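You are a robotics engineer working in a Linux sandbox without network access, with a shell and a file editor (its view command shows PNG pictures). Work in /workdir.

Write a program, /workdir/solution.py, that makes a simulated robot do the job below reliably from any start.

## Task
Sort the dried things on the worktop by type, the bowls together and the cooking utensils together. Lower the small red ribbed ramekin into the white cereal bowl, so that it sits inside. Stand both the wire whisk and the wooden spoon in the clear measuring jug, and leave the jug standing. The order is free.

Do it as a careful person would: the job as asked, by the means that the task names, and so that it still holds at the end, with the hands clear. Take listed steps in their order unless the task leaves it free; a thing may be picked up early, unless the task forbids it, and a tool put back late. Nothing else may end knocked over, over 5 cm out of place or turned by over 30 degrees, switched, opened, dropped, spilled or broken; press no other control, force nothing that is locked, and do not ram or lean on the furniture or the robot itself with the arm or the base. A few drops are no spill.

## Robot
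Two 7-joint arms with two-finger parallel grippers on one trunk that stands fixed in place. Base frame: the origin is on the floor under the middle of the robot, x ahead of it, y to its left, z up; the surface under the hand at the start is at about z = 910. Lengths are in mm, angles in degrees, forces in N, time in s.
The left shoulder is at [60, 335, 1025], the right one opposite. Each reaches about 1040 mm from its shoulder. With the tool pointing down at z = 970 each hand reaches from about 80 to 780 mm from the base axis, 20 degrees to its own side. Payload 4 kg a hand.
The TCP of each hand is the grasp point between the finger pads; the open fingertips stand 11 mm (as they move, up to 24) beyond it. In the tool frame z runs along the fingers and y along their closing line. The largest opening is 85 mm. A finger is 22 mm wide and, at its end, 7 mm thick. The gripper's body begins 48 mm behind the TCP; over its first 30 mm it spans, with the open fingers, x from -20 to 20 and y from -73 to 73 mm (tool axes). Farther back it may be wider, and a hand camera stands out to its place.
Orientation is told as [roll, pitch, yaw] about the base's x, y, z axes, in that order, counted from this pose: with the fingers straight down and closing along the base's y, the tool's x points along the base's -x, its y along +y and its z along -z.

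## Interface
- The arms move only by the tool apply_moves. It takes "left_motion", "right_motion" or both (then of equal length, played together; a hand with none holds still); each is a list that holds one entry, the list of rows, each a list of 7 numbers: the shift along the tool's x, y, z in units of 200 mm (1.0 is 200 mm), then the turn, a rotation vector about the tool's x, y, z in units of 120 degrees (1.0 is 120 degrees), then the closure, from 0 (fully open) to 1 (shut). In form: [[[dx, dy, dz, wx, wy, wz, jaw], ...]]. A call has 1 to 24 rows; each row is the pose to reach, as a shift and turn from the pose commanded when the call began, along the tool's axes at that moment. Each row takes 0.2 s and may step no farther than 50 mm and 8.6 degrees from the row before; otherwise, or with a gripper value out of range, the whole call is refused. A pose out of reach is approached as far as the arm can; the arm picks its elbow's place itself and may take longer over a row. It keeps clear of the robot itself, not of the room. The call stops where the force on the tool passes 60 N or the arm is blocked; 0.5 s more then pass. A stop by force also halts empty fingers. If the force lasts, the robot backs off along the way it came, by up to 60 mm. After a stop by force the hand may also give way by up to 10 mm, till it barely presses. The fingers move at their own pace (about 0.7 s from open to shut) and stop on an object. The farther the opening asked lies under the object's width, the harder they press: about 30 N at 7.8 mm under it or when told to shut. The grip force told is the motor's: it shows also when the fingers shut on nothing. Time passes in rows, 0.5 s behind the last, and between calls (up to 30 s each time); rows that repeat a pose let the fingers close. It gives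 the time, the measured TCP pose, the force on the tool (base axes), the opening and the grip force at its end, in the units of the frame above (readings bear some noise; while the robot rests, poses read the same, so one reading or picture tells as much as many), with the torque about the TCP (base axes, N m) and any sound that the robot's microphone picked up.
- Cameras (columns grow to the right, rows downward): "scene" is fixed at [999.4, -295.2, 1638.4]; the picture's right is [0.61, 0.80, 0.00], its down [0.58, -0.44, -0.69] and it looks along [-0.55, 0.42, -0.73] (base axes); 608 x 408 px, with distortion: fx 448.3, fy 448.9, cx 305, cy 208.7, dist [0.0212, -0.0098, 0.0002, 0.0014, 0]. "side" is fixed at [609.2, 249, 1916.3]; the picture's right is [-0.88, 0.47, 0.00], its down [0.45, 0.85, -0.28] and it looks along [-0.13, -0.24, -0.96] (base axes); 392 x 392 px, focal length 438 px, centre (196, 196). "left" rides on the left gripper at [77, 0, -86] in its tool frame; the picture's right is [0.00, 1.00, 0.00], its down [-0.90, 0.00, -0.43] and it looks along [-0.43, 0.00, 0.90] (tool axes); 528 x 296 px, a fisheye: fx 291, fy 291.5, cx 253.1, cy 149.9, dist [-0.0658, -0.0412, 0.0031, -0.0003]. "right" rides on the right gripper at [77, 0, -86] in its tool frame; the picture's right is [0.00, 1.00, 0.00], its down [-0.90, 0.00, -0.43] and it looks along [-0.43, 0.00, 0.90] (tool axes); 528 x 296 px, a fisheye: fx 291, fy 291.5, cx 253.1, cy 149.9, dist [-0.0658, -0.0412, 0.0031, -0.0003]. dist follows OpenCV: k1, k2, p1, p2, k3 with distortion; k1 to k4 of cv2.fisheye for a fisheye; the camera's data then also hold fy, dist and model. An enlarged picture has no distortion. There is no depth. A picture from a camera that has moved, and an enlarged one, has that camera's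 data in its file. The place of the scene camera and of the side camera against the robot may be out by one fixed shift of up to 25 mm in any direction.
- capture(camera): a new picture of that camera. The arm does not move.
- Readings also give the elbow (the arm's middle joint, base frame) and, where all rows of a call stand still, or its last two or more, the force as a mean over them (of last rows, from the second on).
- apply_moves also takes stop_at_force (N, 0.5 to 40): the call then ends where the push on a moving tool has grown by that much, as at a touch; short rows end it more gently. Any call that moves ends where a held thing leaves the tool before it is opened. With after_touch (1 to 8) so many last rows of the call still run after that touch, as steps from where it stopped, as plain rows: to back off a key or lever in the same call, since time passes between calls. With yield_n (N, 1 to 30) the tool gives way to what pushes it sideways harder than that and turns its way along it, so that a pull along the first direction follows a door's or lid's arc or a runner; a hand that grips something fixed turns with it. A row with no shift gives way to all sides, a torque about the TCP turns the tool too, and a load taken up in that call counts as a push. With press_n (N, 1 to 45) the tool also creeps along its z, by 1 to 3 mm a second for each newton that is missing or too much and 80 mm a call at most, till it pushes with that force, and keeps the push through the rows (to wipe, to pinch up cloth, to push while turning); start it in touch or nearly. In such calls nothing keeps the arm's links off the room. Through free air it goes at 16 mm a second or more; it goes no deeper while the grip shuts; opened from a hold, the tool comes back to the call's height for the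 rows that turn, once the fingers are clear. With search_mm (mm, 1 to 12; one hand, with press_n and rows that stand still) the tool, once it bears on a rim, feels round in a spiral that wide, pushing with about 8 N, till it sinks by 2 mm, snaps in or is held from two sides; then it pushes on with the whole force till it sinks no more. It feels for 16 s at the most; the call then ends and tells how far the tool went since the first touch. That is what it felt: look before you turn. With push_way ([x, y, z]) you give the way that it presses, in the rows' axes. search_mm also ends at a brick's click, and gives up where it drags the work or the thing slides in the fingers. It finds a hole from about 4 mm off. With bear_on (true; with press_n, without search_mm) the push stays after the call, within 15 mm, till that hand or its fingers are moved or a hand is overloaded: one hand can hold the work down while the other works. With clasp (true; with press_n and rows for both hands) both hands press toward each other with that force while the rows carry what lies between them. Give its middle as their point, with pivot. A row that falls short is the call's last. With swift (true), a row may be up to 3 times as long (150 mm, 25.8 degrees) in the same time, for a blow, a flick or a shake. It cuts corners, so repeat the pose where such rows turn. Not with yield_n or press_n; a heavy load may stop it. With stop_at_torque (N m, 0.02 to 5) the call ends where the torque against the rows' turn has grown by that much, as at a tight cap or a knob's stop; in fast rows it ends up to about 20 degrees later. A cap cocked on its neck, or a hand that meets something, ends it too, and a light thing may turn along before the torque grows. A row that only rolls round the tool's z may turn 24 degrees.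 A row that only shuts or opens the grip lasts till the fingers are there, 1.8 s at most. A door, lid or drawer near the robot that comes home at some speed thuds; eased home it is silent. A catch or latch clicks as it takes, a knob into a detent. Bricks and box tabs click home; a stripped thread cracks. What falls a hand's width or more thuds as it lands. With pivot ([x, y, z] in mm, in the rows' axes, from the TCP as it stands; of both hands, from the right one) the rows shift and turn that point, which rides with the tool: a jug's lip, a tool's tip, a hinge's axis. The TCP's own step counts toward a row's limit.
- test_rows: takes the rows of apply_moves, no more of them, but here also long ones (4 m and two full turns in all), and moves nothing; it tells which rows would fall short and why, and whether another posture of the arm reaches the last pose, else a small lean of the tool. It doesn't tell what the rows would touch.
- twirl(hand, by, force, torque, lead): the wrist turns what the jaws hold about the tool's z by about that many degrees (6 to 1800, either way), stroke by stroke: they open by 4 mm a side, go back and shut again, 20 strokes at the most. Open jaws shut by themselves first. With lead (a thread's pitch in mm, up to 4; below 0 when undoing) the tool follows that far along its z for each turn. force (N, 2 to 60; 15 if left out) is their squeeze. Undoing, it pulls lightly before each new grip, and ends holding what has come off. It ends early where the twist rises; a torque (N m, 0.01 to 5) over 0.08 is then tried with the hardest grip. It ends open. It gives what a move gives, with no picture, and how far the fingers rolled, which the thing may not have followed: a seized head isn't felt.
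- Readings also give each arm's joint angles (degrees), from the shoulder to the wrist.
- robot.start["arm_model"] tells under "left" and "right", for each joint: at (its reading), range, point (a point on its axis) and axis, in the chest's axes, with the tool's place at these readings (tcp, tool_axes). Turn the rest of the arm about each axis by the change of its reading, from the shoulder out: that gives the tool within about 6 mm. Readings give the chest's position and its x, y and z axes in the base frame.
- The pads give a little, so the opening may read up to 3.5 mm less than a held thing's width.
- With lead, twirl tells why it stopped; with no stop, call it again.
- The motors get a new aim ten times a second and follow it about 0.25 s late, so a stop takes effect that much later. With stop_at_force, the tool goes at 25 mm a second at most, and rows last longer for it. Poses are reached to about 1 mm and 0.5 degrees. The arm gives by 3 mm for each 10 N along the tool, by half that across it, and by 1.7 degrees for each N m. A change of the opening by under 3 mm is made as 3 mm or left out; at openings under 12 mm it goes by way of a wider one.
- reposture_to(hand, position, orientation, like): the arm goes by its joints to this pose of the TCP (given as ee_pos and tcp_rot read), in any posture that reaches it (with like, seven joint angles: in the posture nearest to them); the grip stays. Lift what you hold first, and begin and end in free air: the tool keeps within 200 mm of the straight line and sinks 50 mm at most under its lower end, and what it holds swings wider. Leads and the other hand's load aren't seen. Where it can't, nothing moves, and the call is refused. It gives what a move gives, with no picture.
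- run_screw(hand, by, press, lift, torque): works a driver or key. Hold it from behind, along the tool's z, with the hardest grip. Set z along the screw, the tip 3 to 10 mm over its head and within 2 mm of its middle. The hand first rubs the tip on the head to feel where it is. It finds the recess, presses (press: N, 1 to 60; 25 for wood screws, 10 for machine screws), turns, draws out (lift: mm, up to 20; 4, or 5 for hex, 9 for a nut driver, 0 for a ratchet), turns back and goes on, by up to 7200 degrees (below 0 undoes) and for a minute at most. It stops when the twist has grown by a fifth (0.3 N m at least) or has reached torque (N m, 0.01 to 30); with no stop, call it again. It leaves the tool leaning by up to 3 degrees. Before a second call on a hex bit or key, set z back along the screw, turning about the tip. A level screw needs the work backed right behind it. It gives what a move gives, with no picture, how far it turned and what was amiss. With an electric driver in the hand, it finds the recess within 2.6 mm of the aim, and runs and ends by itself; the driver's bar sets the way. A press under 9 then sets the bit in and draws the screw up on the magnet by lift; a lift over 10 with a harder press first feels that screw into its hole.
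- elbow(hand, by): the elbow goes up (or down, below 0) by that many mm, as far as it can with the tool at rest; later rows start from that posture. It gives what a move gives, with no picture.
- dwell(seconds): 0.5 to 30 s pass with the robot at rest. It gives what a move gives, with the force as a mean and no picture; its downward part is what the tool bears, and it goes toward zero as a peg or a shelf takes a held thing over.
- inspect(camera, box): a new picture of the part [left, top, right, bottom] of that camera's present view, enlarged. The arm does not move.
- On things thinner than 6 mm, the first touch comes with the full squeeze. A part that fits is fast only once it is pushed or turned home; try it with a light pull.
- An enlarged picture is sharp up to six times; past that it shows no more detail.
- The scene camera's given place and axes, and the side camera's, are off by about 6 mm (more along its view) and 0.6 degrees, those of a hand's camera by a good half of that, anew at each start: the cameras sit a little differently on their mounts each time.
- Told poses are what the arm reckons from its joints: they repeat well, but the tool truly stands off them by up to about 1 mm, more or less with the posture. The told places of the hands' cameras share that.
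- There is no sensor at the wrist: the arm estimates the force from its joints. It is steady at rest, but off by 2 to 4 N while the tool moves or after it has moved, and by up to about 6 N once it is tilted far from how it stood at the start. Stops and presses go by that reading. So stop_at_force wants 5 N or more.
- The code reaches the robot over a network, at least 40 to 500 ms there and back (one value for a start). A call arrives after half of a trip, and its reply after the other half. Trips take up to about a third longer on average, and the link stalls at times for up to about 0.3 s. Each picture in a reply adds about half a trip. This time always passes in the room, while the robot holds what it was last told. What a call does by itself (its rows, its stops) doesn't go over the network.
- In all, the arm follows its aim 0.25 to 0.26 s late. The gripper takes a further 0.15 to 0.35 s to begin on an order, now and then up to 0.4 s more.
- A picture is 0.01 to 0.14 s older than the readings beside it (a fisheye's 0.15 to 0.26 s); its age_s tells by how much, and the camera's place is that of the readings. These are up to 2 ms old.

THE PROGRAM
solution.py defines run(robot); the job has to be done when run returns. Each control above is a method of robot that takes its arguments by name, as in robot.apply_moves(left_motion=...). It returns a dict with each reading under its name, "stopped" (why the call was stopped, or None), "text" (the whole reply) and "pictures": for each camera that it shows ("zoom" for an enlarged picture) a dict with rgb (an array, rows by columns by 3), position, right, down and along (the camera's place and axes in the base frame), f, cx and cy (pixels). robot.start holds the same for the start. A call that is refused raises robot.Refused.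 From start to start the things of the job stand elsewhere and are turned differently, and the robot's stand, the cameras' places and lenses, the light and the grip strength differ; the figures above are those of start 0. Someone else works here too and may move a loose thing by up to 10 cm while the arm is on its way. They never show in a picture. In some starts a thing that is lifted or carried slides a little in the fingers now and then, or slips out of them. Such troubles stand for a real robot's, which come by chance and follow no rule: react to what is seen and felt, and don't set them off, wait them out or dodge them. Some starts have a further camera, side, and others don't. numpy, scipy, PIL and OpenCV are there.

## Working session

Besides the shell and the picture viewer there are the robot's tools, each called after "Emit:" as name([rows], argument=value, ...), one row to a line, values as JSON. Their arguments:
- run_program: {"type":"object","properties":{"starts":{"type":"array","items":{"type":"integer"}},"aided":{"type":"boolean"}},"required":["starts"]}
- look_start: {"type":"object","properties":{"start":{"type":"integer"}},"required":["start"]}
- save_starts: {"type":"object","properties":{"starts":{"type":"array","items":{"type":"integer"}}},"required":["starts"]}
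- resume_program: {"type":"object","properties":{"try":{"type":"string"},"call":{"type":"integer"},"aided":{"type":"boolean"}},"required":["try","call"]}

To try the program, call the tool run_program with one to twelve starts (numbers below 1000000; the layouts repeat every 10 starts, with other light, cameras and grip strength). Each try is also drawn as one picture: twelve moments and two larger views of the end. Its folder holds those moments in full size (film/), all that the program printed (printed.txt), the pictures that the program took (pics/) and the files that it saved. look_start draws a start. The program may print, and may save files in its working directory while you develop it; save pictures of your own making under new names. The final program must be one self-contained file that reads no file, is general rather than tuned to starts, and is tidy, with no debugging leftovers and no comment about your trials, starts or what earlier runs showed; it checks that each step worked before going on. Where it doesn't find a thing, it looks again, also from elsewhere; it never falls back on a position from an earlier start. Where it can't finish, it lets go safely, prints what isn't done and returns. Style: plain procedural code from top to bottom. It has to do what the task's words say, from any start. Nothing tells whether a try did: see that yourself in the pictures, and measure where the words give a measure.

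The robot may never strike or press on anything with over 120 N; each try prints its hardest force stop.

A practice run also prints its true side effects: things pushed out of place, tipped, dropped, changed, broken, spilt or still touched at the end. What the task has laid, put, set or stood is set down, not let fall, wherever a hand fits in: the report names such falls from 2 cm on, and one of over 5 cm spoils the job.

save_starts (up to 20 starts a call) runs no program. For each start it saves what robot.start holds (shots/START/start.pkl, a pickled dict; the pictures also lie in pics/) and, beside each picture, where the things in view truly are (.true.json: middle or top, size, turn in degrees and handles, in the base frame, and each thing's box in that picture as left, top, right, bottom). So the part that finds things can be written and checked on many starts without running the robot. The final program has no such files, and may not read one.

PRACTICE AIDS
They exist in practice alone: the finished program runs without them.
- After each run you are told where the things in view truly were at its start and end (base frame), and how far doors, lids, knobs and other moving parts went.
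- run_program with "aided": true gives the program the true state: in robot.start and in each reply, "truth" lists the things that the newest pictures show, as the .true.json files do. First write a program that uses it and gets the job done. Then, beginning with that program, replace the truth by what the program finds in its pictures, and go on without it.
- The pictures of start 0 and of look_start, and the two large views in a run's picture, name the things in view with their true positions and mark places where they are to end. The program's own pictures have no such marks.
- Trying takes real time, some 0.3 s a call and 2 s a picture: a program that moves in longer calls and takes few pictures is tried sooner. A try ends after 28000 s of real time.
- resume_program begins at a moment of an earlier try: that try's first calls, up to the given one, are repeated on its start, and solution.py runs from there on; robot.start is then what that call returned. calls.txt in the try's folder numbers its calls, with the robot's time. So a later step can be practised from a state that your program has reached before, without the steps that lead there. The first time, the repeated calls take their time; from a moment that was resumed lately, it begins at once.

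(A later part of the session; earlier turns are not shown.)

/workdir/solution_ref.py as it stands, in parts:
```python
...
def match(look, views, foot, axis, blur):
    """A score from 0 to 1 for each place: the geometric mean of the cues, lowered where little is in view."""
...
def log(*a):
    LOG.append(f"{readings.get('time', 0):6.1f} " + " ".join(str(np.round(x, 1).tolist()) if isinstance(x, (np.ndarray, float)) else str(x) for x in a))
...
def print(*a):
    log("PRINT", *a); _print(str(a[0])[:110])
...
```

View /workdir/runs/007_start17/film.png

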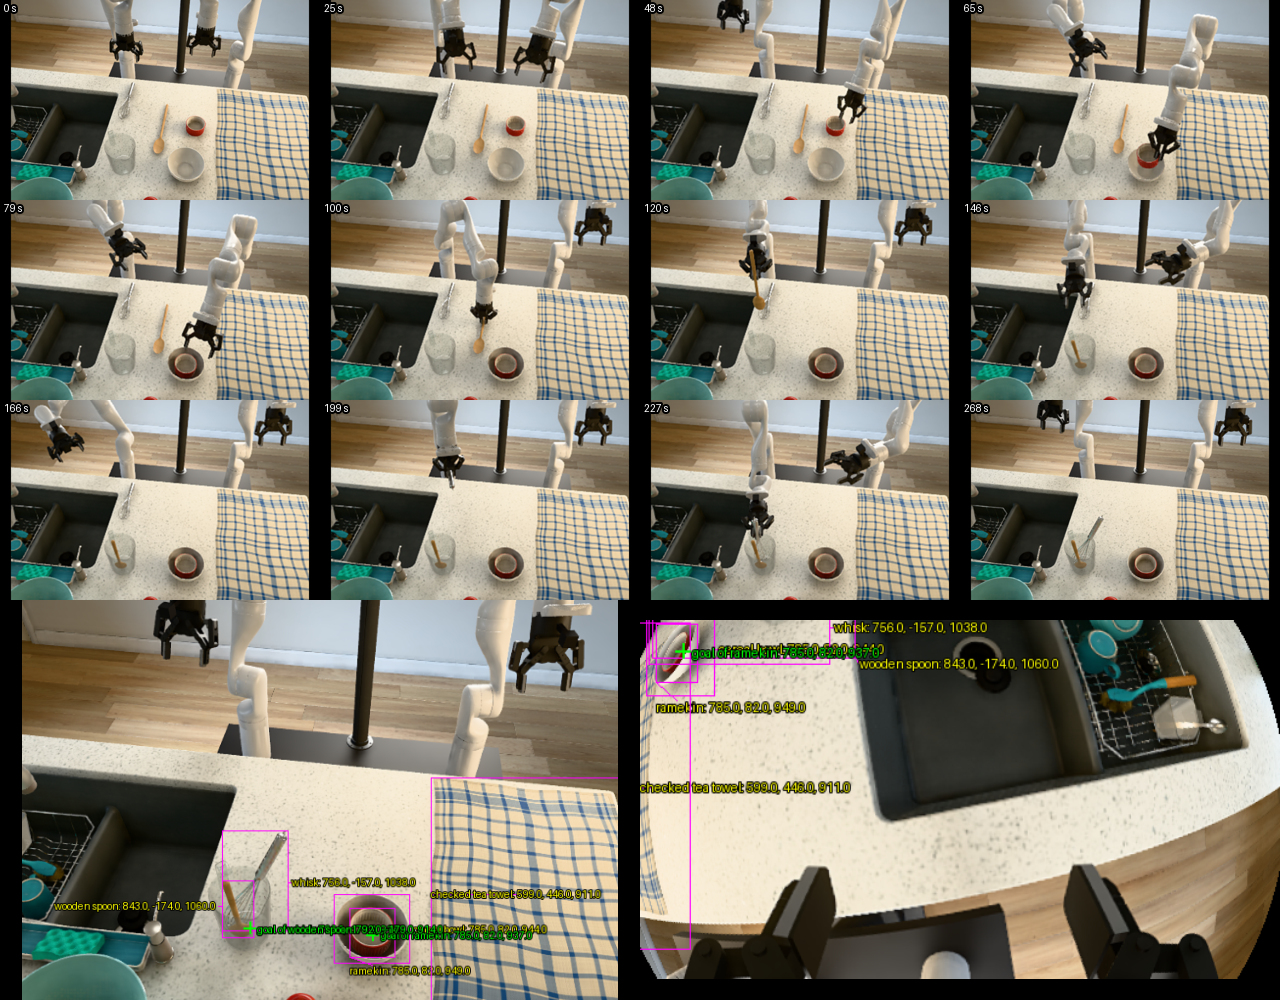

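Emit:
run_program(starts=[23,24,25,26,27,28,29,30,31,32,33,34], aided=true)

```text
start 23: the program ran to its end; ended at 320 s after 115 calls; force stops 0; side effects: none; picture: runs/008_start23/film.png
truly, at the start (base frame, mm): ramekin middle [579.0, 174.0, 933.0], turned -47.0 degrees; cereal bowl middle [831.0, 196.0, 944.0], turned 161.0 degrees; whisk middle [447.0, -58.0, 937.0], turned -13.0 degrees; measuring jug top [762.0, -107.0, 914.0], turned 50.0 degrees; wooden spoon middle [386.0, 45.0, 918.0], turned -178.0 degrees; measuring jug middle [771.0, -96.0, 982.0], turned 50.0 degrees
truly, at the end (base frame, mm): ramekin middle [831.0, 196.0, 949.0], turned -46.0 degrees; cereal bowl middle [831.0, 196.0, 944.0], turned 162.0 degrees; whisk middle [724.0, -87.0, 1039.0], turned -50.0 degrees; measuring jug top [762.0, -107.0, 914.0], turned 50.0 degrees; wooden spoon middle [810.0, -95.0, 1057.0], turned -160.0 degrees
truly, parts that move: soap pump slides from 0 (shut) to 13 (open) mm: -0 at the start, -0 to -0 on the way, -0 at the end; top left unit drawer slides from 0 (shut) to 555 (open) mm: 0 at the start, 0 to 0 on the way, 0 at the end; crockery cupboard door turns from 0 (shut) to 108 (open) degrees: 0 at the start, 0 to 0 on the way, 0 at the end; tap spout turns from 0 (shut) to 60 (open) degrees: 0 at the start, 0 to 0 on the way, 0 at the end
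Starting afresh: stopped in row 7 (right hand): the held thing left the tool; the commanded pose is now the me

start 24: the program ran to its end; ended at 238 s after 94 calls; force stops 0; side effects: none; picture: runs/008_start24/film.png
truly, at the start (base frame, mm): ramekin middle [498.0, 197.0, 933.0], turned -154.0 degrees; cereal bowl middle [686.0, 112.0, 944.0], turned -156.0 degrees; whisk middle [390.0, -135.0, 937.0], turned -2.0 degrees; measuring jug top [804.0, -110.0, 914.0], turned 178.0 degrees; wooden spoon middle [418.0, 61.0, 918.0], turned -9.0 degrees
truly, at the end (base frame, mm): ramekin middle [686.0, 113.0, 949.0], turned -158.0 degrees; cereal bowl middle [686.0, 112.0, 944.0], turned -156.0 degrees; whisk middle [782.0, -83.0, 1047.0], turned -62.0 degrees; measuring jug top [807.0, -111.0, 914.0], turned 178.0 degrees; wooden spoon middle [861.0, -116.0, 1044.0], turned -154.0 degrees
truly, parts that move: soap pump slides from 0 (shut) to 13 (open) mm: -0 at the start, -0 to -0 on the way, -0 at the end; top left unit drawer slides from 0 (shut) to 555 (open) mm: 0 at the start, 0 to 0 on the way, 0 at the end; crockery cupboard door turns from 0 (shut) to 108 (open) degrees: 0 at the start, 0 to 0 on the way, 0 at the end; tap spout turns from 0 (shut) to 60 (open) degrees: 0 at the start, 0 to 0 on the way, 0 at the end

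start 25: the program ran to its end; ended at 378 s after 138 calls; force stops 0; side effects: none; picture: runs/008_start25/film.png
truly, at the start (base frame, mm): ramekin middle [551.0, -20.0, 933.0], turned -34.0 degrees; cereal bowl middle [754.0, 128.0, 944.0], turned -13.0 degrees; whisk middle [430.0, -170.0, 937.0], turned 0.0 degrees; measuring jug top [754.0, -85.0, 914.0], turned -143.0 degrees; wooden spoon middle [377.0, 95.0, 918.0], turned -89.0 degrees; measuring jug middle [742.0, -94.0, 982.0], turned -143.0 degrees
truly, at the end (base frame, mm): ramekin middle [766.0, 140.0, 949.0], turned -31.0 degrees; cereal bowl middle [762.0, 136.0, 944.0], turned -11.0 degrees; whisk middle [720.0, -56.0, 1040.0], turned -51.0 degrees; measuring jug top [758.0, -77.0, 914.0], turned -145.0 degrees; wooden spoon middle [798.0, -45.0, 1041.0], turned -162.0 degrees
truly, parts that move: soap pump slides from 0 (shut) to 13 (open) mm: -0 at the start, -0 to -0 on the way, -0 at the end; spray bottle trigger turns from 0 (shut) to 20 (open) degrees: -0 at the start, -0 to -0 on the way, -0 at the end; top left unit drawer slides from 0 (shut) to 555 (open) mm: 0 at the start, 0 to 0 on the way, 0 at the end; crockery cupboard door turns from 0 (shut) to 108 (open) degrees: 0 at the start, 0 to 0 on the way, 0 at the end; tap spout turns from 0 (shut) to 60 (open) degrees: 0 at the start, 0 to 0 on the way, 0 at the end
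Starting afresh: the ramekin would not go down into the bowl

start 26: the program ran to its end; ended at 268 s after 97 calls; force stops 0; side effects: none; picture: runs/008_start26/film.png
truly, at the start (base frame, mm): ramekin middle [409.0, -2.0, 933.0], turned 153.0 degrees; cereal bowl middle [638.0, 92.0, 944.0], turned 56.0 degrees; whisk middle [480.0, -219.0, 937.0], turned 0.0 degrees; measuring jug top [886.0, -33.0, 914.0], turned 93.0 degrees; wooden spoon middle [405.0, -149.0, 918.0], turned 1.0 degrees
truly, at the end (base frame, mm): ramekin middle [639.0, 94.0, 949.0], turned 168.0 degrees; cereal bowl middle [638.0, 92.0, 944.0], turned 56.0 degrees; whisk middle [852.0, -11.0, 1037.0], turned -49.0 degrees; measuring jug top [886.0, -33.0, 914.0], turned 93.0 degrees; wooden spoon middle [933.0, -15.0, 1059.0], turned -162.0 degrees
truly, parts that move: top left unit drawer slides from 0 (shut) to 555 (open) mm: 0 at the start, 0 to 0 on the way, 0 at the end; crockery cupboard door turns from 0 (shut) to 108 (open) degrees: 0 at the start, 0 to 0 on the way, 0 at the end; soap pump slides from 0 (shut) to 13 (open) mm: -0 at the start, -0 to -0 on the way, -0 at the end; tap spout turns from 0 (shut) to 60 (open) degrees: 0 at the start, 0 to 0 on the way, 0 at the end

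start 27: the program ran to its end; ended at 244 s after 92 calls; force stops 0; side effects: none; picture: runs/008_start27/film.png
truly, at the start (base frame, mm): ramekin middle [559.0, 114.0, 933.0], turned -6.0 degrees; cereal bowl middle [786.0, 83.0, 944.0], turned 89.0 degrees; whisk middle [430.0, -234.0, 937.0], turned 0.0 degrees; measuring jug top [792.0, -178.0, 914.0], turned -141.0 degrees; wooden spoon middle [573.0, -38.0, 918.0], turned -2.0 degrees
truly, at the end (base frame, mm): ramekin middle [788.0, 84.0, 949.0], turned -12.0 degrees; cereal bowl middle [786.0, 83.0, 944.0], turned 89.0 degrees; whisk middle [758.0, -154.0, 1038.0], turned -54.0 degrees; measuring jug top [792.0, -178.0, 914.0], turned -140.0 degrees; wooden spoon middle [843.0, -168.0, 1058.0], turned -170.0 degrees; checked tea towel middle [599.0, 446.0, 911.0], its own corners [[264.0, 680.0, 911.0], [268.0, 217.0, 912.0], [930.0, 209.0, 911.0], [925.0, 671.0, 911.0]], 100% lying open
truly, parts that move: soap pump slides from 0 (shut) to 13 (open) mm: -0 at the start, -0 to -0 on the way, -0 at the end; top left unit drawer slides from 0 (shut) to 555 (open) mm: 0 at the start, 0 to 0 on the way, 0 at the end; second left unit drawer slides from 0 (shut) to 555 (open) mm: 0 at the start, 0 to 0 on the way, 0 at the end; spray bottle trigger turns from 0 (shut) to 20 (open) degrees: -0 at the start, -0 to -0 on the way, -0 at the end; food waste caddy lid turns from 0 (shut) to 108 (open) degrees: -0 at the start, -0 to -0 on the way, -0 at the end; tap spout turns from 0 (shut) to 60 (open) degrees: 0 at the start, 0 to 0 on the way, 0 at the end

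start 28: the program ran to its end; ended at 266 s after 102 calls; force stops 0; side effects: none; picture: runs/008_start28/film.png
truly, at the start (base frame, mm): ramekin middle [542.0, 33.0, 933.0], turned 82.0 degrees; cereal bowl middle [786.0, 170.0, 944.0], turned 79.0 degrees; whisk middle [464.0, -163.0, 937.0], turned -18.0 degrees; measuring jug top [756.0, -90.0, 914.0], turned 40.0 degrees; wooden spoon middle [393.0, 104.0, 918.0], turned 105.0 degrees
truly, at the end (base frame, mm): ramekin middle [788.0, 172.0, 949.0], turned 94.0 degrees; cereal bowl middle [786.0, 170.0, 944.0], turned 79.0 degrees; whisk middle [722.0, -69.0, 1036.0], turned -44.0 degrees; measuring jug top [756.0, -90.0, 914.0], turned 40.0 degrees; wooden spoon middle [804.0, -76.0, 1060.0], turned -163.0 degrees; checked tea towel middle [549.0, 496.0, 911.0], its own corners [[214.0, 730.0, 911.0], [218.0, 267.0, 912.0], [880.0, 259.0, 911.0], [875.0, 721.0, 911.0]], 100% lying open; tap spout middle [730.0, -612.0, 1233.0], turned to 0.0 degrees (shut 0.0, open 60.0)
truly, parts that move: soap pump slides from 0 (shut) to 13 (open) mm: -0 at the start, -0 to -0 on the way, -0 at the end; tap spout turns from 0 (shut) to 60 (open) degrees: 0 at the start, 0 to 0 on the way, 0 at the end; top left unit drawer slides from 0 (shut) to 555 (open) mm: 0 at the start, 0 to 0 on the way, 0 at the end
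Starting afresh: the left hand fell short
Starting afresh: the left hand fell short
Starting afresh: the left hand fell short
Starting afresh: the left hand fell short
Starting afresh: the left hand fell short

start 29: the program ran to its end; ended at 287 s after 115 calls; force stops 0; side effects: none; picture: runs/008_start29/film.png
truly, at the start (base frame, mm): ramekin middle [321.0, 195.0, 933.0], turned -56.0 degrees; cereal bowl middle [604.0, 135.0, 944.0], turned 26.0 degrees; whisk middle [479.0, -121.0, 937.0], turned 177.0 degrees; measuring jug top [793.0, -66.0, 914.0], turned -19.0 degrees; wooden spoon middle [440.0, -20.0, 918.0], turned 0.0 degrees
truly, at the end (base frame, mm): ramekin middle [606.0, 137.0, 949.0], turned -48.0 degrees; cereal bowl middle [605.0, 136.0, 944.0], turned 26.0 degrees; whisk middle [761.0, -41.0, 1037.0], turned -53.0 degrees; measuring jug top [793.0, -66.0, 914.0], turned -19.0 degrees; wooden spoon middle [839.0, -44.0, 1058.0], turned -165.0 degrees
truly, parts that move: soap pump slides from 0 (shut) to 13 (open) mm: -0 at the start, -0 to -0 on the way, -0 at the end; top left unit drawer slides from 0 (shut) to 555 (open) mm: 0 at the start, 0 to 0 on the way, 0 at the end; second left unit drawer slides from 0 (shut) to 555 (open) mm: 0 at the start, 0 to 0 on the way, 0 at the end; crockery cupboard door turns from 0 (shut) to 108 (open) degrees: 0 at the start, 0 to 0 on the way, 0 at the end; tap spout turns from 0 (shut) to 60 (open) degrees: 0 at the start, 0 to 0 on the way, 0 at the end
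Starting afresh: stopped in row 12 (right hand): the held thing left the tool; the commanded pose is now the m

start 30: the program ran to its end; ended at 267 s after 91 calls; force stops 0; side effects: none; picture: runs/008_start30/film.png
truly, at the start (base frame, mm): ramekin middle [486.0, 213.0, 933.0], turned -26.0 degrees; cereal bowl middle [747.0, 211.0, 944.0], turned -73.0 degrees; whisk middle [375.0, -59.0, 937.0], turned 172.0 degrees; measuring jug top [737.0, -44.0, 914.0], turned -86.0 degrees; wooden spoon middle [457.0, 94.0, 918.0], turned -4.0 degrees; measuring jug middle [738.0, -59.0, 982.0], turned -86.0 degrees; checked tea towel middle [599.0, 546.0, 911.0], its own corners [[264.0, 780.0, 911.0], [268.0, 317.0, 912.0], [930.0, 309.0, 911.0], [925.0, 771.0, 911.0]], 100% lying open
truly, at the end (base frame, mm): ramekin middle [750.0, 217.0, 949.0], turned -28.0 degrees; cereal bowl middle [747.0, 212.0, 944.0], turned -74.0 degrees; whisk middle [707.0, -21.0, 1038.0], turned -51.0 degrees; measuring jug top [737.0, -44.0, 914.0], turned -86.0 degrees; wooden spoon middle [783.0, -24.0, 1060.0], turned -154.0 degrees
truly, parts that move: soap pump slides from 0 (shut) to 13 (open) mm: -0 at the start, -0 to -0 on the way, -0 at the end; top left unit drawer slides from 0 (shut) to 555 (open) mm: 0 at the start, 0 to 0 on the way, 0 at the end; food waste caddy lid turns from 0 (shut) to 108 (open) degrees: -0 at the start, -0 to -0 on the way, -0 at the end; tap spout turns from 0 (shut) to 60 (open) degrees: 0 at the start, 0 to 0 on the way, 0 at the end

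start 31: the program ran to its end; ended at 247 s after 87 calls; force stops 0; side effects: none; picture: runs/008_start31/film.png
truly, at the start (base frame, mm): ramekin middle [338.0, 134.0, 933.0], turned 62.0 degrees; cereal bowl middle [682.0, 82.0, 944.0], turned 149.0 degrees; whisk middle [430.0, -187.0, 937.0], turned 0.0 degrees; measuring jug top [756.0, -149.0, 914.0], turned -44.0 degrees; wooden spoon middle [440.0, -67.0, 918.0], turned 0.0 degrees
truly, at the end (base frame, mm): ramekin middle [686.0, 86.0, 949.0], turned 76.0 degrees; cereal bowl middle [684.0, 83.0, 944.0], turned 149.0 degrees; whisk middle [717.0, -125.0, 1031.0], turned -44.0 degrees; measuring jug top [756.0, -150.0, 914.0], turned -44.0 degrees; wooden spoon middle [805.0, -142.0, 1060.0], turned -166.0 degrees
truly, parts that move: soap pump slides from 0 (shut) to 13 (open) mm: -0 at the start, -0 to -0 on the way, -0 at the end; top left unit drawer slides from 0 (shut) to 555 (open) mm: 0 at the start, 0 to 0 on the way, 0 at the end; crockery cupboard door turns from 0 (shut) to 108 (open) degrees: 0 at the start, 0 to 0 on the way, 0 at the end; tap spout turns from 0 (shut) to 60 (open) degrees: 0 at the start, 0 to 0 on the way, 0 at the end

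start 32: the program ran to its end; ended at 431 s after 193 calls; force stops 0; side effects: none; picture: runs/008_start32/film.png
truly, at the start (base frame, mm): ramekin middle [400.0, 201.0, 933.0], turned -91.0 degrees; cereal bowl middle [861.0, 158.0, 944.0], turned 168.0 degrees; whisk middle [537.0, -82.0, 937.0], turned -172.0 degrees; measuring jug top [807.0, -126.0, 914.0], turned 49.0 degrees; wooden spoon middle [399.0, 51.0, 918.0], turned 170.0 degrees
truly, at the end (base frame, mm): ramekin middle [863.0, 160.0, 949.0], turned -143.0 degrees; cereal bowl middle [862.0, 158.0, 944.0], turned 168.0 degrees; whisk middle [774.0, -103.0, 1038.0], turned -52.0 degrees; measuring jug top [807.0, -126.0, 914.0], turned 49.0 degrees; wooden spoon middle [855.0, -113.0, 1059.0], turned -165.0 degrees
truly, parts that move: soap pump slides from 0 (shut) to 13 (open) mm: -0 at the start, -0 to -0 on the way, -0 at the end; top left unit drawer slides from 0 (shut) to 555 (open) mm: 0 at the start, 0 to 0 on the way, 0 at the end; second left unit drawer slides from 0 (shut) to 555 (open) mm: 0 at the start, 0 to 0 on the way, 0 at the end; spray bottle trigger turns from 0 (shut) to 20 (open) degrees: -0 at the start, -0 to -0 on the way, -0 at the end; crockery cupboard door turns from 0 (shut) to 108 (open) degrees: 0 at the start, 0 to 0 on the way, 0 at the end; tap spout turns from 0 (shut) to 60 (open) degrees: 0 at the start, 0 to 0 on the way, 0 at the end
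Starting afresh: stopped in row 5 (right hand): the held thing left the tool; the commanded pose is now the me
Starting afresh: the whisk would not go down into the jug
Starting afresh: stopped in row 5 (right hand): the held thing left the tool; the commanded pose is now the me

start 33: the program ran to its end; ended at 308 s after 103 calls; force stops 0; side effects: none; picture: runs/008_start33/film.png
truly, at the start (base frame, mm): ramekin middle [579.0, 174.0, 933.0], turned -47.0 degrees; cereal bowl middle [831.0, 196.0, 944.0], turned 161.0 degrees; whisk middle [447.0, -58.0, 937.0], turned -13.0 degrees; measuring jug top [762.0, -107.0, 914.0], turned 50.0 degrees; wooden spoon middle [386.0, 45.0, 918.0], turned -178.0 degrees; checked tea towel middle [599.0, 546.0, 911.0], its own corners [[264.0, 780.0, 911.0], [268.0, 317.0, 912.0], [930.0, 309.0, 911.0], [925.0, 771.0, 911.0]], 100% lying open; measuring jug middle [771.0, -96.0, 982.0], turned 50.0 degrees
truly, at the end (base frame, mm): ramekin middle [836.0, 203.0, 950.0], turned -51.0 degrees; cereal bowl middle [832.0, 197.0, 944.0], turned 161.0 degrees; whisk middle [737.0, -79.0, 1038.0], turned -62.0 degrees; measuring jug top [762.0, -107.0, 914.0], turned 50.0 degrees; wooden spoon middle [809.0, -90.0, 1057.0], turned -161.0 degrees
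truly, parts that move: soap pump slides from 0 (shut) to 13 (open) mm: -0 at the start, -0 to -0 on the way, -0 at the end; tap spout turns from 0 (shut) to 60 (open) degrees: 0 at the start, 0 to 0 on the way, 0 at the end; top left unit drawer slides from 0 (shut) to 555 (open) mm: 0 at the start, 0 to 0 on the way, 0 at the end; crockery cupboard door turns from 0 (shut) to 108 (open) degrees: 0 at the start, 0 to 0 on the way, 0 at the end
Starting afresh: no way to take the whisk

start 34: the program ran to its end; ended at 248 s after 93 calls; force stops 0; side effects: none; picture: runs/008_start34/film.png
truly, at the start (base frame, mm): ramekin middle [498.0, 197.0, 933.0], turned -154.0 degrees; cereal bowl middle [686.0, 112.0, 944.0], turned -156.0 degrees; whisk middle [390.0, -135.0, 937.0], turned -2.0 degrees; measuring jug top [804.0, -110.0, 914.0], turned 178.0 degrees; wooden spoon middle [418.0, 61.0, 918.0], turned -9.0 degrees
truly, at the end (base frame, mm): ramekin middle [684.0, 110.0, 949.0], turned -149.0 degrees; cereal bowl middle [685.0, 111.0, 944.0], turned -157.0 degrees; whisk middle [776.0, -85.0, 1039.0], turned -58.0 degrees; measuring jug top [811.0, -110.0, 914.0], turned 180.0 degrees; wooden spoon middle [861.0, -108.0, 1041.0], turned 165.0 degrees
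truly, parts that move: soap pump slides from 0 (shut) to 13 (open) mm: -0 at the start, -0 to -0 on the way, -0 at the end; top left unit drawer slides from 0 (shut) to 555 (open) mm: 0 at the start, 0 to 0 on the way, 0 at the end; crockery cupboard door turns from 0 (shut) to 108 (open) degrees: 0 at the start, 0 to 0 on the way, 0 at the end; tap spout turns from 0 (shut) to 60 (open) degrees: 0 at the start, 0 to 0 on the way, 0 at the end
```

```bash
cd /workdir && cat > stats.py <<'E'
import sys,re,glob,ast,numpy as np
rows={}
for f in sorted(g for pat in sys.argv[1:] for g in glob.glob(pat+'/log.txt')):
    for l in open(f):
        m=re.match(r'\s*\S+ FIT (\d+) (\S+) (.+?) (\d) ([\d.]+)/([\d.]+) (\[.*?\]) (\[.*?\])(?: err (\[.*?\]) (\S+))?',l)
        if m:
            e=np.linalg.norm(ast.literal_eval(m[9])) if m[9] else 0
            rows.setdefault((m[2],m[3]),[]).append((float(m[5]),float(m[6]),e,float(m[10] or 0),f.split('start')[1].split('/')[0]+'#'+m[1]))
for k,R in sorted(rows.items()):
    A=np.array([r[:4] for r in R]); good=A[:,2]<30; G=A[good]
    print(f"{k[0]:10} {k[1]:15} n={len(R):3} score",np.percentile(G[:,0],[0,10,50]).round(2),R[int(np.flatnonzero(good)[G[:,0].argmin()])][4],'rival',np.percentile(G[:,1],[50,100]).round(2),'lead',round((G[:,0]/G[:,1]).min(),2),'err',np.percentile(G[:,2],[50,90,100]).round(), 'BAD',[(r[4],r[0],round(r[2])) for r in R if r[2]>=30][:8])
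E
python3 stats.py 'runs/00[78]_*'; grep -n -B12 -A3 "fell short" runs/008_start28/log.txt | cut -c1-190 | head -40
```

```text
check_jug  jug             n= 28 score [0.55 0.61 0.67] 34#17 rival [0.31 0.36] lead 1.86 err [5. 8. 9.] BAD []
check_jug  upright spoon   n= 28 score [0.57 0.58 0.63] 26#29 rival [0.32 0.49] lead 1.18 err [ 6. 10. 12.] BAD []
check_jug  upright whisk   n= 14 score [0.48 0.49 0.52] 28#27 rival [0.4  0.43] lead 1.22 err [20. 23. 28.] BAD [('25#42', 0.51, 32), ('26#29', 0.55, 34)]
held_place upright ramekin n= 18 score [0.66 0.67 0.68] 13#6 rival [0.34 0.36] lead 1.86 err [ 6. 13. 14.] BAD []
held_place upright spoon   n= 28 score [0.62 0.68 0.7 ] 23#23 rival [0.46 0.55] lead 1.19 err [ 5.  8. 10.] BAD []
held_place upright whisk   n= 38 score [0.43 0.47 0.49] 17#21 rival [0.3  0.39] lead 1.23 err [12. 19. 25.] BAD []
look_again bowl            n= 19 score [0.51 0.56 0.61] 23#7 rival [0.44 0.5 ] lead 1.02 err [ 7. 10. 10.] BAD []
look_again jug             n= 69 score [0.56 0.58 0.61] 31#22 rival [0.32 0.45] lead 1.33 err [4. 7. 8.] BAD []
look_again ramekin         n= 53 score [0.39 0.57 0.67] 27#6 rival [0.22 0.27] lead 2.0 err [2. 5. 6.] BAD [('27#5', 0.65, 36)]
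look_again spoon           n= 33 score [0.54 0.55 0.6 ] 27#14 rival [0.38 0.43] lead 1.29 err [ 5. 10. 12.] BAD []
look_again whisk           n= 49 score [0.34 0.43 0.53] 29#26 rival [0.31 0.41] lead 1.21 err [ 5. 20. 23.] BAD []
survey     bowl            n= 26 score [0.54 0.56 0.64] 28#11 rival [0.38 0.44] lead 1.27 err [ 3. 18. 25.] BAD []
survey     jug             n= 26 score [0.5  0.52 0.56] 34#3 rival [0.36 0.45] lead 1.29 err [4. 6. 9.] BAD []
survey     ramekin         n= 18 score [0.53 0.56 0.62] 17#3 rival [0.27 0.3 ] lead 1.96 err [2. 6. 7.] BAD []
survey     spoon           n= 22 score [0.6  0.66 0.72] 34#3 rival [0.44 0.49] lead 1.45 err [4. 7. 9.] BAD []
survey     whisk           n= 26 score [0.5  0.51 0.56] 23#16 rival [0.44 0.5 ] lead 1.0 err [3. 8. 9.] BAD [('33#7', 0.56, 504)]
16-  39.1 apply left t=40.2 [556.8, 72.9, 1016.7] [25, 22, -2, 88, -2, 50, 6] op 40.1 0.1  
17-  40.2 apply left t=42.9 [557.6, 72.9, 962.2] [25, 25, -2, 94, -1, 40, 6] op 40.1 0.0  
18-  42.9 apply left t=44.5 [557.5, 72.7, 962.9] [24, 25, -2, 94, -2, 41, 7] op 7.7 32.0  
19-  44.5 apply left t=48.9 [788.7, 209.9, 1052.6] [10, 50, 4, 32, -5, 79, 5] op 6.5 31.8  
20-  48.9 repos right t=54.6 [561.5, -94.4, 1258.0] [-67, 16, -82, 109, -85, 30, 98] op 85.2 0.0  
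21-  54.6 FIT 6 held_place upright ramekin 1 0.69/0.33 [789.0, 168.0, 990.0] [-0.09, 0.01, 1.0] err [-0.0, -2.0, -1.0] 5.0
22-  54.6 FIT 7 look_again bowl 1 0.59/0.48 [786.0, 170.0, 910.0] [0.0, 0.0, 1.0] err [0.0, 0.0, 0.0] 0.0
23-  54.6 apply left t=56.3 [790.2, 212.8, 1060.6] [9, 62, 6, 3, -8, 100, 4] op 6.5 32.4  
24-  56.3 apply left t=60.4 [791.5, 211.7, 987.6] [11, 55, 10, 32, -11, 78, 8] op 6.5 31.3 stopped in row 9 (left hand): the force on the tool changed by as much as w 
25-  60.4 apply left t=61.5 [792.0, 211.9, 987.8] [11, 55, 10, 31, -11, 79, 7] op 16.8 0.0  
26-  61.5 apply left t=63.6 [790.3, 212.4, 1054.2] [9, 62, 15, 2, -16, 100, 4] op 16.8 0.1  ['left hand out of reach, approached as far as the arm can: row 5 (row 5: joint 4 at its end (1 is
27-  63.6 apply left t=64.9 [789.0, 212.2, 1061.2] [9, 62, 15, 1, -16, 101, 4] op 16.8 0.0  ['left hand out of reach, approached as far as the arm can: row 1 (row 1: joint 4 at its end (1 is
28:  64.9 PRINT Starting afresh: the left hand fell short
29-  64.9 apply left t=65.9 [787.9, 212.3, 1067.1] [9, 61, 17, 2, -18, 101, 4] op 16.8 0.0  ['left hand out of reach, approached as far as the arm can: row 1 (row 1: joint 4 at its end (1 is
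30-  65.9 apply left t=67.0 [786.6, 213.3, 1071.5] [9, 61, 18, 2, -19, 101, 4] op 16.8 0.1  ['left hand out of reach, approached as far as the arm can: row 1 (row 1: joint 4 at its end (1 is
31:  67.0 PRINT Starting afresh: the left hand fell short
32-  67.0 apply left t=68.4 [784.9, 213.4, 1079.4] [9, 60, 20, 2, -21, 101, 4] op 16.8 0.0  ['left hand out of reach, approached as far as the arm can: row 1 (row 1: joint 4 at its end (1 is
33-  68.4 apply left t=69.8 [782.9, 213.3, 1086.2] [9, 60, 22, 2, -23, 101, 4] op 16.8 0.0  ['left hand out of reach, approached as far as the arm can: row 1 (row 1: joint 4 at its end (1 is
34:  69.8 PRINT Starting afresh: the left hand fell short
35-  69.8 apply left t=70.9 [781.7, 213.7, 1091.5] [9, 59, 23, 2, -24, 102, 4] op 16.8 0.1  ['left hand out of reach, approached as far as the arm can: row 1 (row 1: joint 4 at its end (1 is
36-  70.9 apply left t=72.2 [780.7, 214.3, 1094.9] [9, 59, 23, 1, -24, 102, 4] op 16.8 0.0  ['left hand out of reach, approached as far as the arm can: row 1 (row 1: joint 4 at its end (1 is
37:  72.2 PRINT Starting afresh: the left hand fell short
38-  72.2 apply left t=73.5 [778.7, 214.1, 1102.1] [9, 59, 23, 2, -24, 102, 4] op 16.8 0.0  ['left hand out of reach, approached as far as the arm can: row 1 (row 1: joint 4 at its end (1 is
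39-  73.5 apply left t=74.3 [778.8, 214.0, 1104.0] [9, 58, 23, 2, -24, 102, 4] op 16.8 0.0  ['left hand out of reach, approached as far as the arm can: row 1 (row 1: joint 4 at its end (1 is
40:  74.3 PRINT Starting afresh: the left hand fell short
41-  74.3 apply left t=75.3 [777.9, 215.3, 1109.2] [9, 58, 23, 1, -24, 102, 4] op 16.8 0.1  
42-  75.3 apply left t=77.2 [777.9, 215.2, 1109.6] [9, 58, 23, 1, -24, 102, 4] op 85.2 0.1  
43-  77.2 repos left t=81.4 [353.9, 127.6, 1282.6] [35, -13, -2, 82, 3, 81, -18] op 85.2 0.0  
```

```bash
cd /workdir && sed -n 10,62p runs/008_start25/log.txt | cut -c1-175
```

```text
  25.1 repos right t=39.1 [339.8, -390.2, 1269.6] [-10, -20, 1, 86, 0, 87, 1] op 85.3 0.0  
  39.1 repos left t=41.3 [566.3, 22.5, 1161.6] [29, 25, -1, 57, -1, 78, 5] op 85.3 0.0  
  41.3 apply left t=42.8 [567.5, 23.5, 1082.4] [29, 24, -2, 72, -1, 64, 6] op 85.3 0.1  
  42.8 FIT 4 look_again ramekin 1 0.78/0.21 [549.0, -18.0, 910.0] [0.0, 0.0, 1.0] err [-2.0, 2.0, 0.0] 0.0
  42.8 apply left t=45.0 [566.5, 20.6, 1017.9] [29, 27, -2, 80, -1, 53, 6] op 40.0 0.1  
  45.0 FIT 5 look_again ramekin 1 0.67/0.21 [549.0, -19.0, 910.0] [0.0, 0.0, 1.0] err [-2.0, 1.0, 0.0] 0.0
  45.0 apply left t=46.9 [567.0, 19.8, 1016.9] [29, 27, -2, 80, -1, 53, 6] op 40.0 0.0  
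  46.9 apply left t=50.0 [567.0, 20.2, 962.0] [29, 30, -2, 86, -1, 44, 5] op 40.0 0.1  
  50.0 apply left t=52.0 [567.0, 20.3, 962.5] [29, 30, -2, 86, -1, 44, 6] op 7.2 39.7  
  52.0 apply left t=56.7 [754.4, 172.0, 1054.4] [13, 43, 3, 44, -4, 72, 6] op 7.2 39.9  
  56.7 repos right t=62.4 [509.0, -119.6, 1259.0] [88, -29, 61, 121, -77, 10, 93] op 85.3 0.0  
  62.4 FIT 6 held_place upright ramekin 1 0.67/0.34 [736.0, 133.0, 1007.0] [0.01, -0.01, 1.0] err [-11.0, 1.0, 7.0] 0.9
  62.4 FIT 7 look_again bowl 1 0.64/0.38 [751.0, 137.0, 910.0] [0.0, 0.0, 1.0] err [-3.0, 9.0, 0.0] 0.0
  62.4 apply left t=65.3 [768.3, 176.9, 1046.4] [12, 46, 3, 42, -5, 72, 6] op 7.2 39.6  
  65.3 apply left t=69.3 [767.2, 174.0, 984.4] [13, 46, 3, 53, -5, 60, 6] op 7.2 40.3 stopped in row 8 (left hand): the force on the tool changed by as much as w 
  69.3 apply left t=71.2 [769.0, 178.5, 1044.5] [12, 45, 3, 43, -4, 71, 6] op 7.2 39.8  
  71.2 FIT 8 held_place upright ramekin 1 0.68/0.34 [752.0, 139.0, 999.0] [-0.02, 0.0, 1.0] err [-11.0, 1.0, 8.0] 1.1
  71.2 FIT 9 look_again bowl 1 0.62/0.42 [752.0, 138.0, 910.0] [0.0, 0.0, 1.0] err [-2.0, 9.0, 0.0] 0.0
  71.2 apply left t=73.9 [770.3, 177.4, 1045.7] [12, 46, 3, 39, -4, 74, 6] op 7.2 40.0  
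  73.9 apply left t=77.8 [769.4, 175.5, 984.8] [12, 47, 2, 50, -4, 64, 6] op 7.2 40.0 stopped in row 9 (left hand): the force on the tool changed by as much as w 
  77.8 apply left t=79.6 [771.0, 178.4, 1044.2] [12, 47, 3, 39, -4, 74, 5] op 7.2 40.0  
  79.6 FIT 10 held_place upright ramekin 1 0.68/0.35 [753.0, 139.0, 998.0] [0.02, -0.01, 1.0] err [-11.0, 1.0, 7.0] 1.3
  79.6 FIT 11 look_again bowl 1 0.62/0.43 [754.0, 140.0, 910.0] [0.0, 0.0, 1.0] err [-3.0, 10.0, 0.0] 0.0
  79.6 apply left t=82.4 [771.1, 177.9, 1046.8] [12, 45, 3, 42, -4, 71, 6] op 7.2 39.9  
  82.4 apply left t=86.4 [770.2, 177.7, 984.8] [12, 46, 2, 52, -4, 61, 6] op 7.2 39.7 stopped in row 9 (left hand): the force on the tool changed by as much as w 
  86.4 apply left t=88.2 [771.5, 180.1, 1043.5] [12, 46, 3, 42, -4, 71, 6] op 7.2 39.7  
  88.2 FIT 12 held_place upright ramekin 1 0.67/0.34 [755.0, 141.0, 997.0] [-0.0, -0.0, 1.0] err [-10.0, 1.0, 7.0] 0.2
  88.2 FIT 13 look_again bowl 1 0.61/0.43 [756.0, 140.0, 910.0] [0.0, 0.0, 1.0] err [-2.0, 9.0, 0.0] 0.0
  88.2 apply left t=90.9 [773.3, 179.3, 1045.8] [12, 46, 2, 41, -4, 72, 6] op 7.2 39.6  
  90.9 apply left t=94.9 [771.5, 177.5, 983.2] [12, 46, 2, 52, -4, 60, 6] op 7.2 40.1 stopped in row 8 (left hand): the force on the tool changed by as much as w 
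  94.9 apply left t=96.7 [773.8, 181.2, 1044.7] [12, 46, 2, 40, -4, 72, 5] op 7.2 39.4  
  96.7 PRINT Starting afresh: the ramekin would not go down into the bowl
  96.7 apply left t=97.8 [773.9, 180.8, 1045.3] [12, 46, 2, 40, -4, 72, 5] op 7.2 39.5  
  97.8 apply left t=99.0 [774.2, 181.0, 1052.2] [12, 46, 2, 39, -4, 74, 5] op 7.2 39.9  
  99.0 apply left t=102.2 [566.3, 20.4, 1052.0] [28, 26, -4, 76, 0, 59, 5] op 6.8 40.0  
 102.2 apply left t=106.8 [567.7, 20.2, 964.2] [27, 30, -5, 86, 0, 45, 5] op 7.2 40.1  
 106.8 apply left t=109.0 [567.3, 20.3, 964.1] [27, 30, -5, 86, 0, 45, 5] op 40.0 0.1  
 109.0 apply left t=111.2 [565.7, 18.7, 1109.0] [28, 25, -5, 67, 1, 69, 4] op 40.0 0.0  
 111.2 apply left t=113.0 [566.1, 18.8, 1108.6] [28, 25, -5, 67, 1, 69, 4] op 85.3 0.2  
 113.0 repos left t=115.7 [353.9, 127.0, 1282.8] [35, -13, -2, 82, 3, 81, -18] op 85.3 0.1  
 115.7 repos right t=122.4 [354.2, -126.4, 1282.8] [38, -13, 0, 82, 4, 81, -19] op 85.3 0.1  
 122.4 repos left t=126.4 [600.8, 131.2, 1279.4] [21, 8, 0, 71, 2, 58, -9] op 85.3 0.1  
 126.4 repos right t=128.6 [600.9, -131.6, 1279.7] [22, 8, 1, 70, 2, 59, -10] op 85.3 0.0  
 128.6 FIT 17 survey bowl 4 0.64/0.40 [757.0, 133.0, 910.0] [0.0, 0.0, 1.0] err [-3.0, 1.0, 0.0] 0.0
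 128.6 FIT 17 survey jug 4 0.53/0.40 [751.0, -76.0, 910.0] [0.0, 0.0, 1.0] err [-3.0, 9.0, 0.0] 0.0
 128.6 FIT 17 survey ramekin 4 0.61/0.26 [545.0, -12.0, 910.0] [0.0, 0.0, 1.0] err [-2.0, 3.0, 0.0] 0.0
 128.6 FIT 17 survey spoon 4 0.66/0.45 [376.0, -52.0, 917.0] [-0.01, 1.0, 0.0] err [-3.0, 3.0, 1.0] 0.3
 128.6 FIT 17 survey whisk 4 0.57/0.42 [571.0, -164.0, 940.0] [-1.0, -0.01, -0.07] err [-3.0, 8.0, -0.0] 0.7
 128.6 repos right t=143.0 [339.8, -389.9, 1270.0] [-11, -20, 2, 86, 0, 87, 1] op 85.3 0.1  
 143.0 repos left t=145.1 [562.9, 26.7, 1162.0] [29, 24, -2, 58, -1, 78, 5] op 85.3 0.0  
 145.1 apply left t=146.6 [562.5, 27.5, 1083.0] [28, 24, -2, 73, -1, 63, 6] op 85.3 0.1  
 146.6 FIT 18 look_again ramekin 1 0.78/0.20 [545.0, -14.0, 910.0] [0.0, 0.0, 1.0] err [-2.0, 2.0, 0.0] 0.0
 146.6 apply left t=149.4 [563.0, 25.2, 1017.1] [29, 26, -2, 82, 0, 52, 5] op 40.0 0.2  
```

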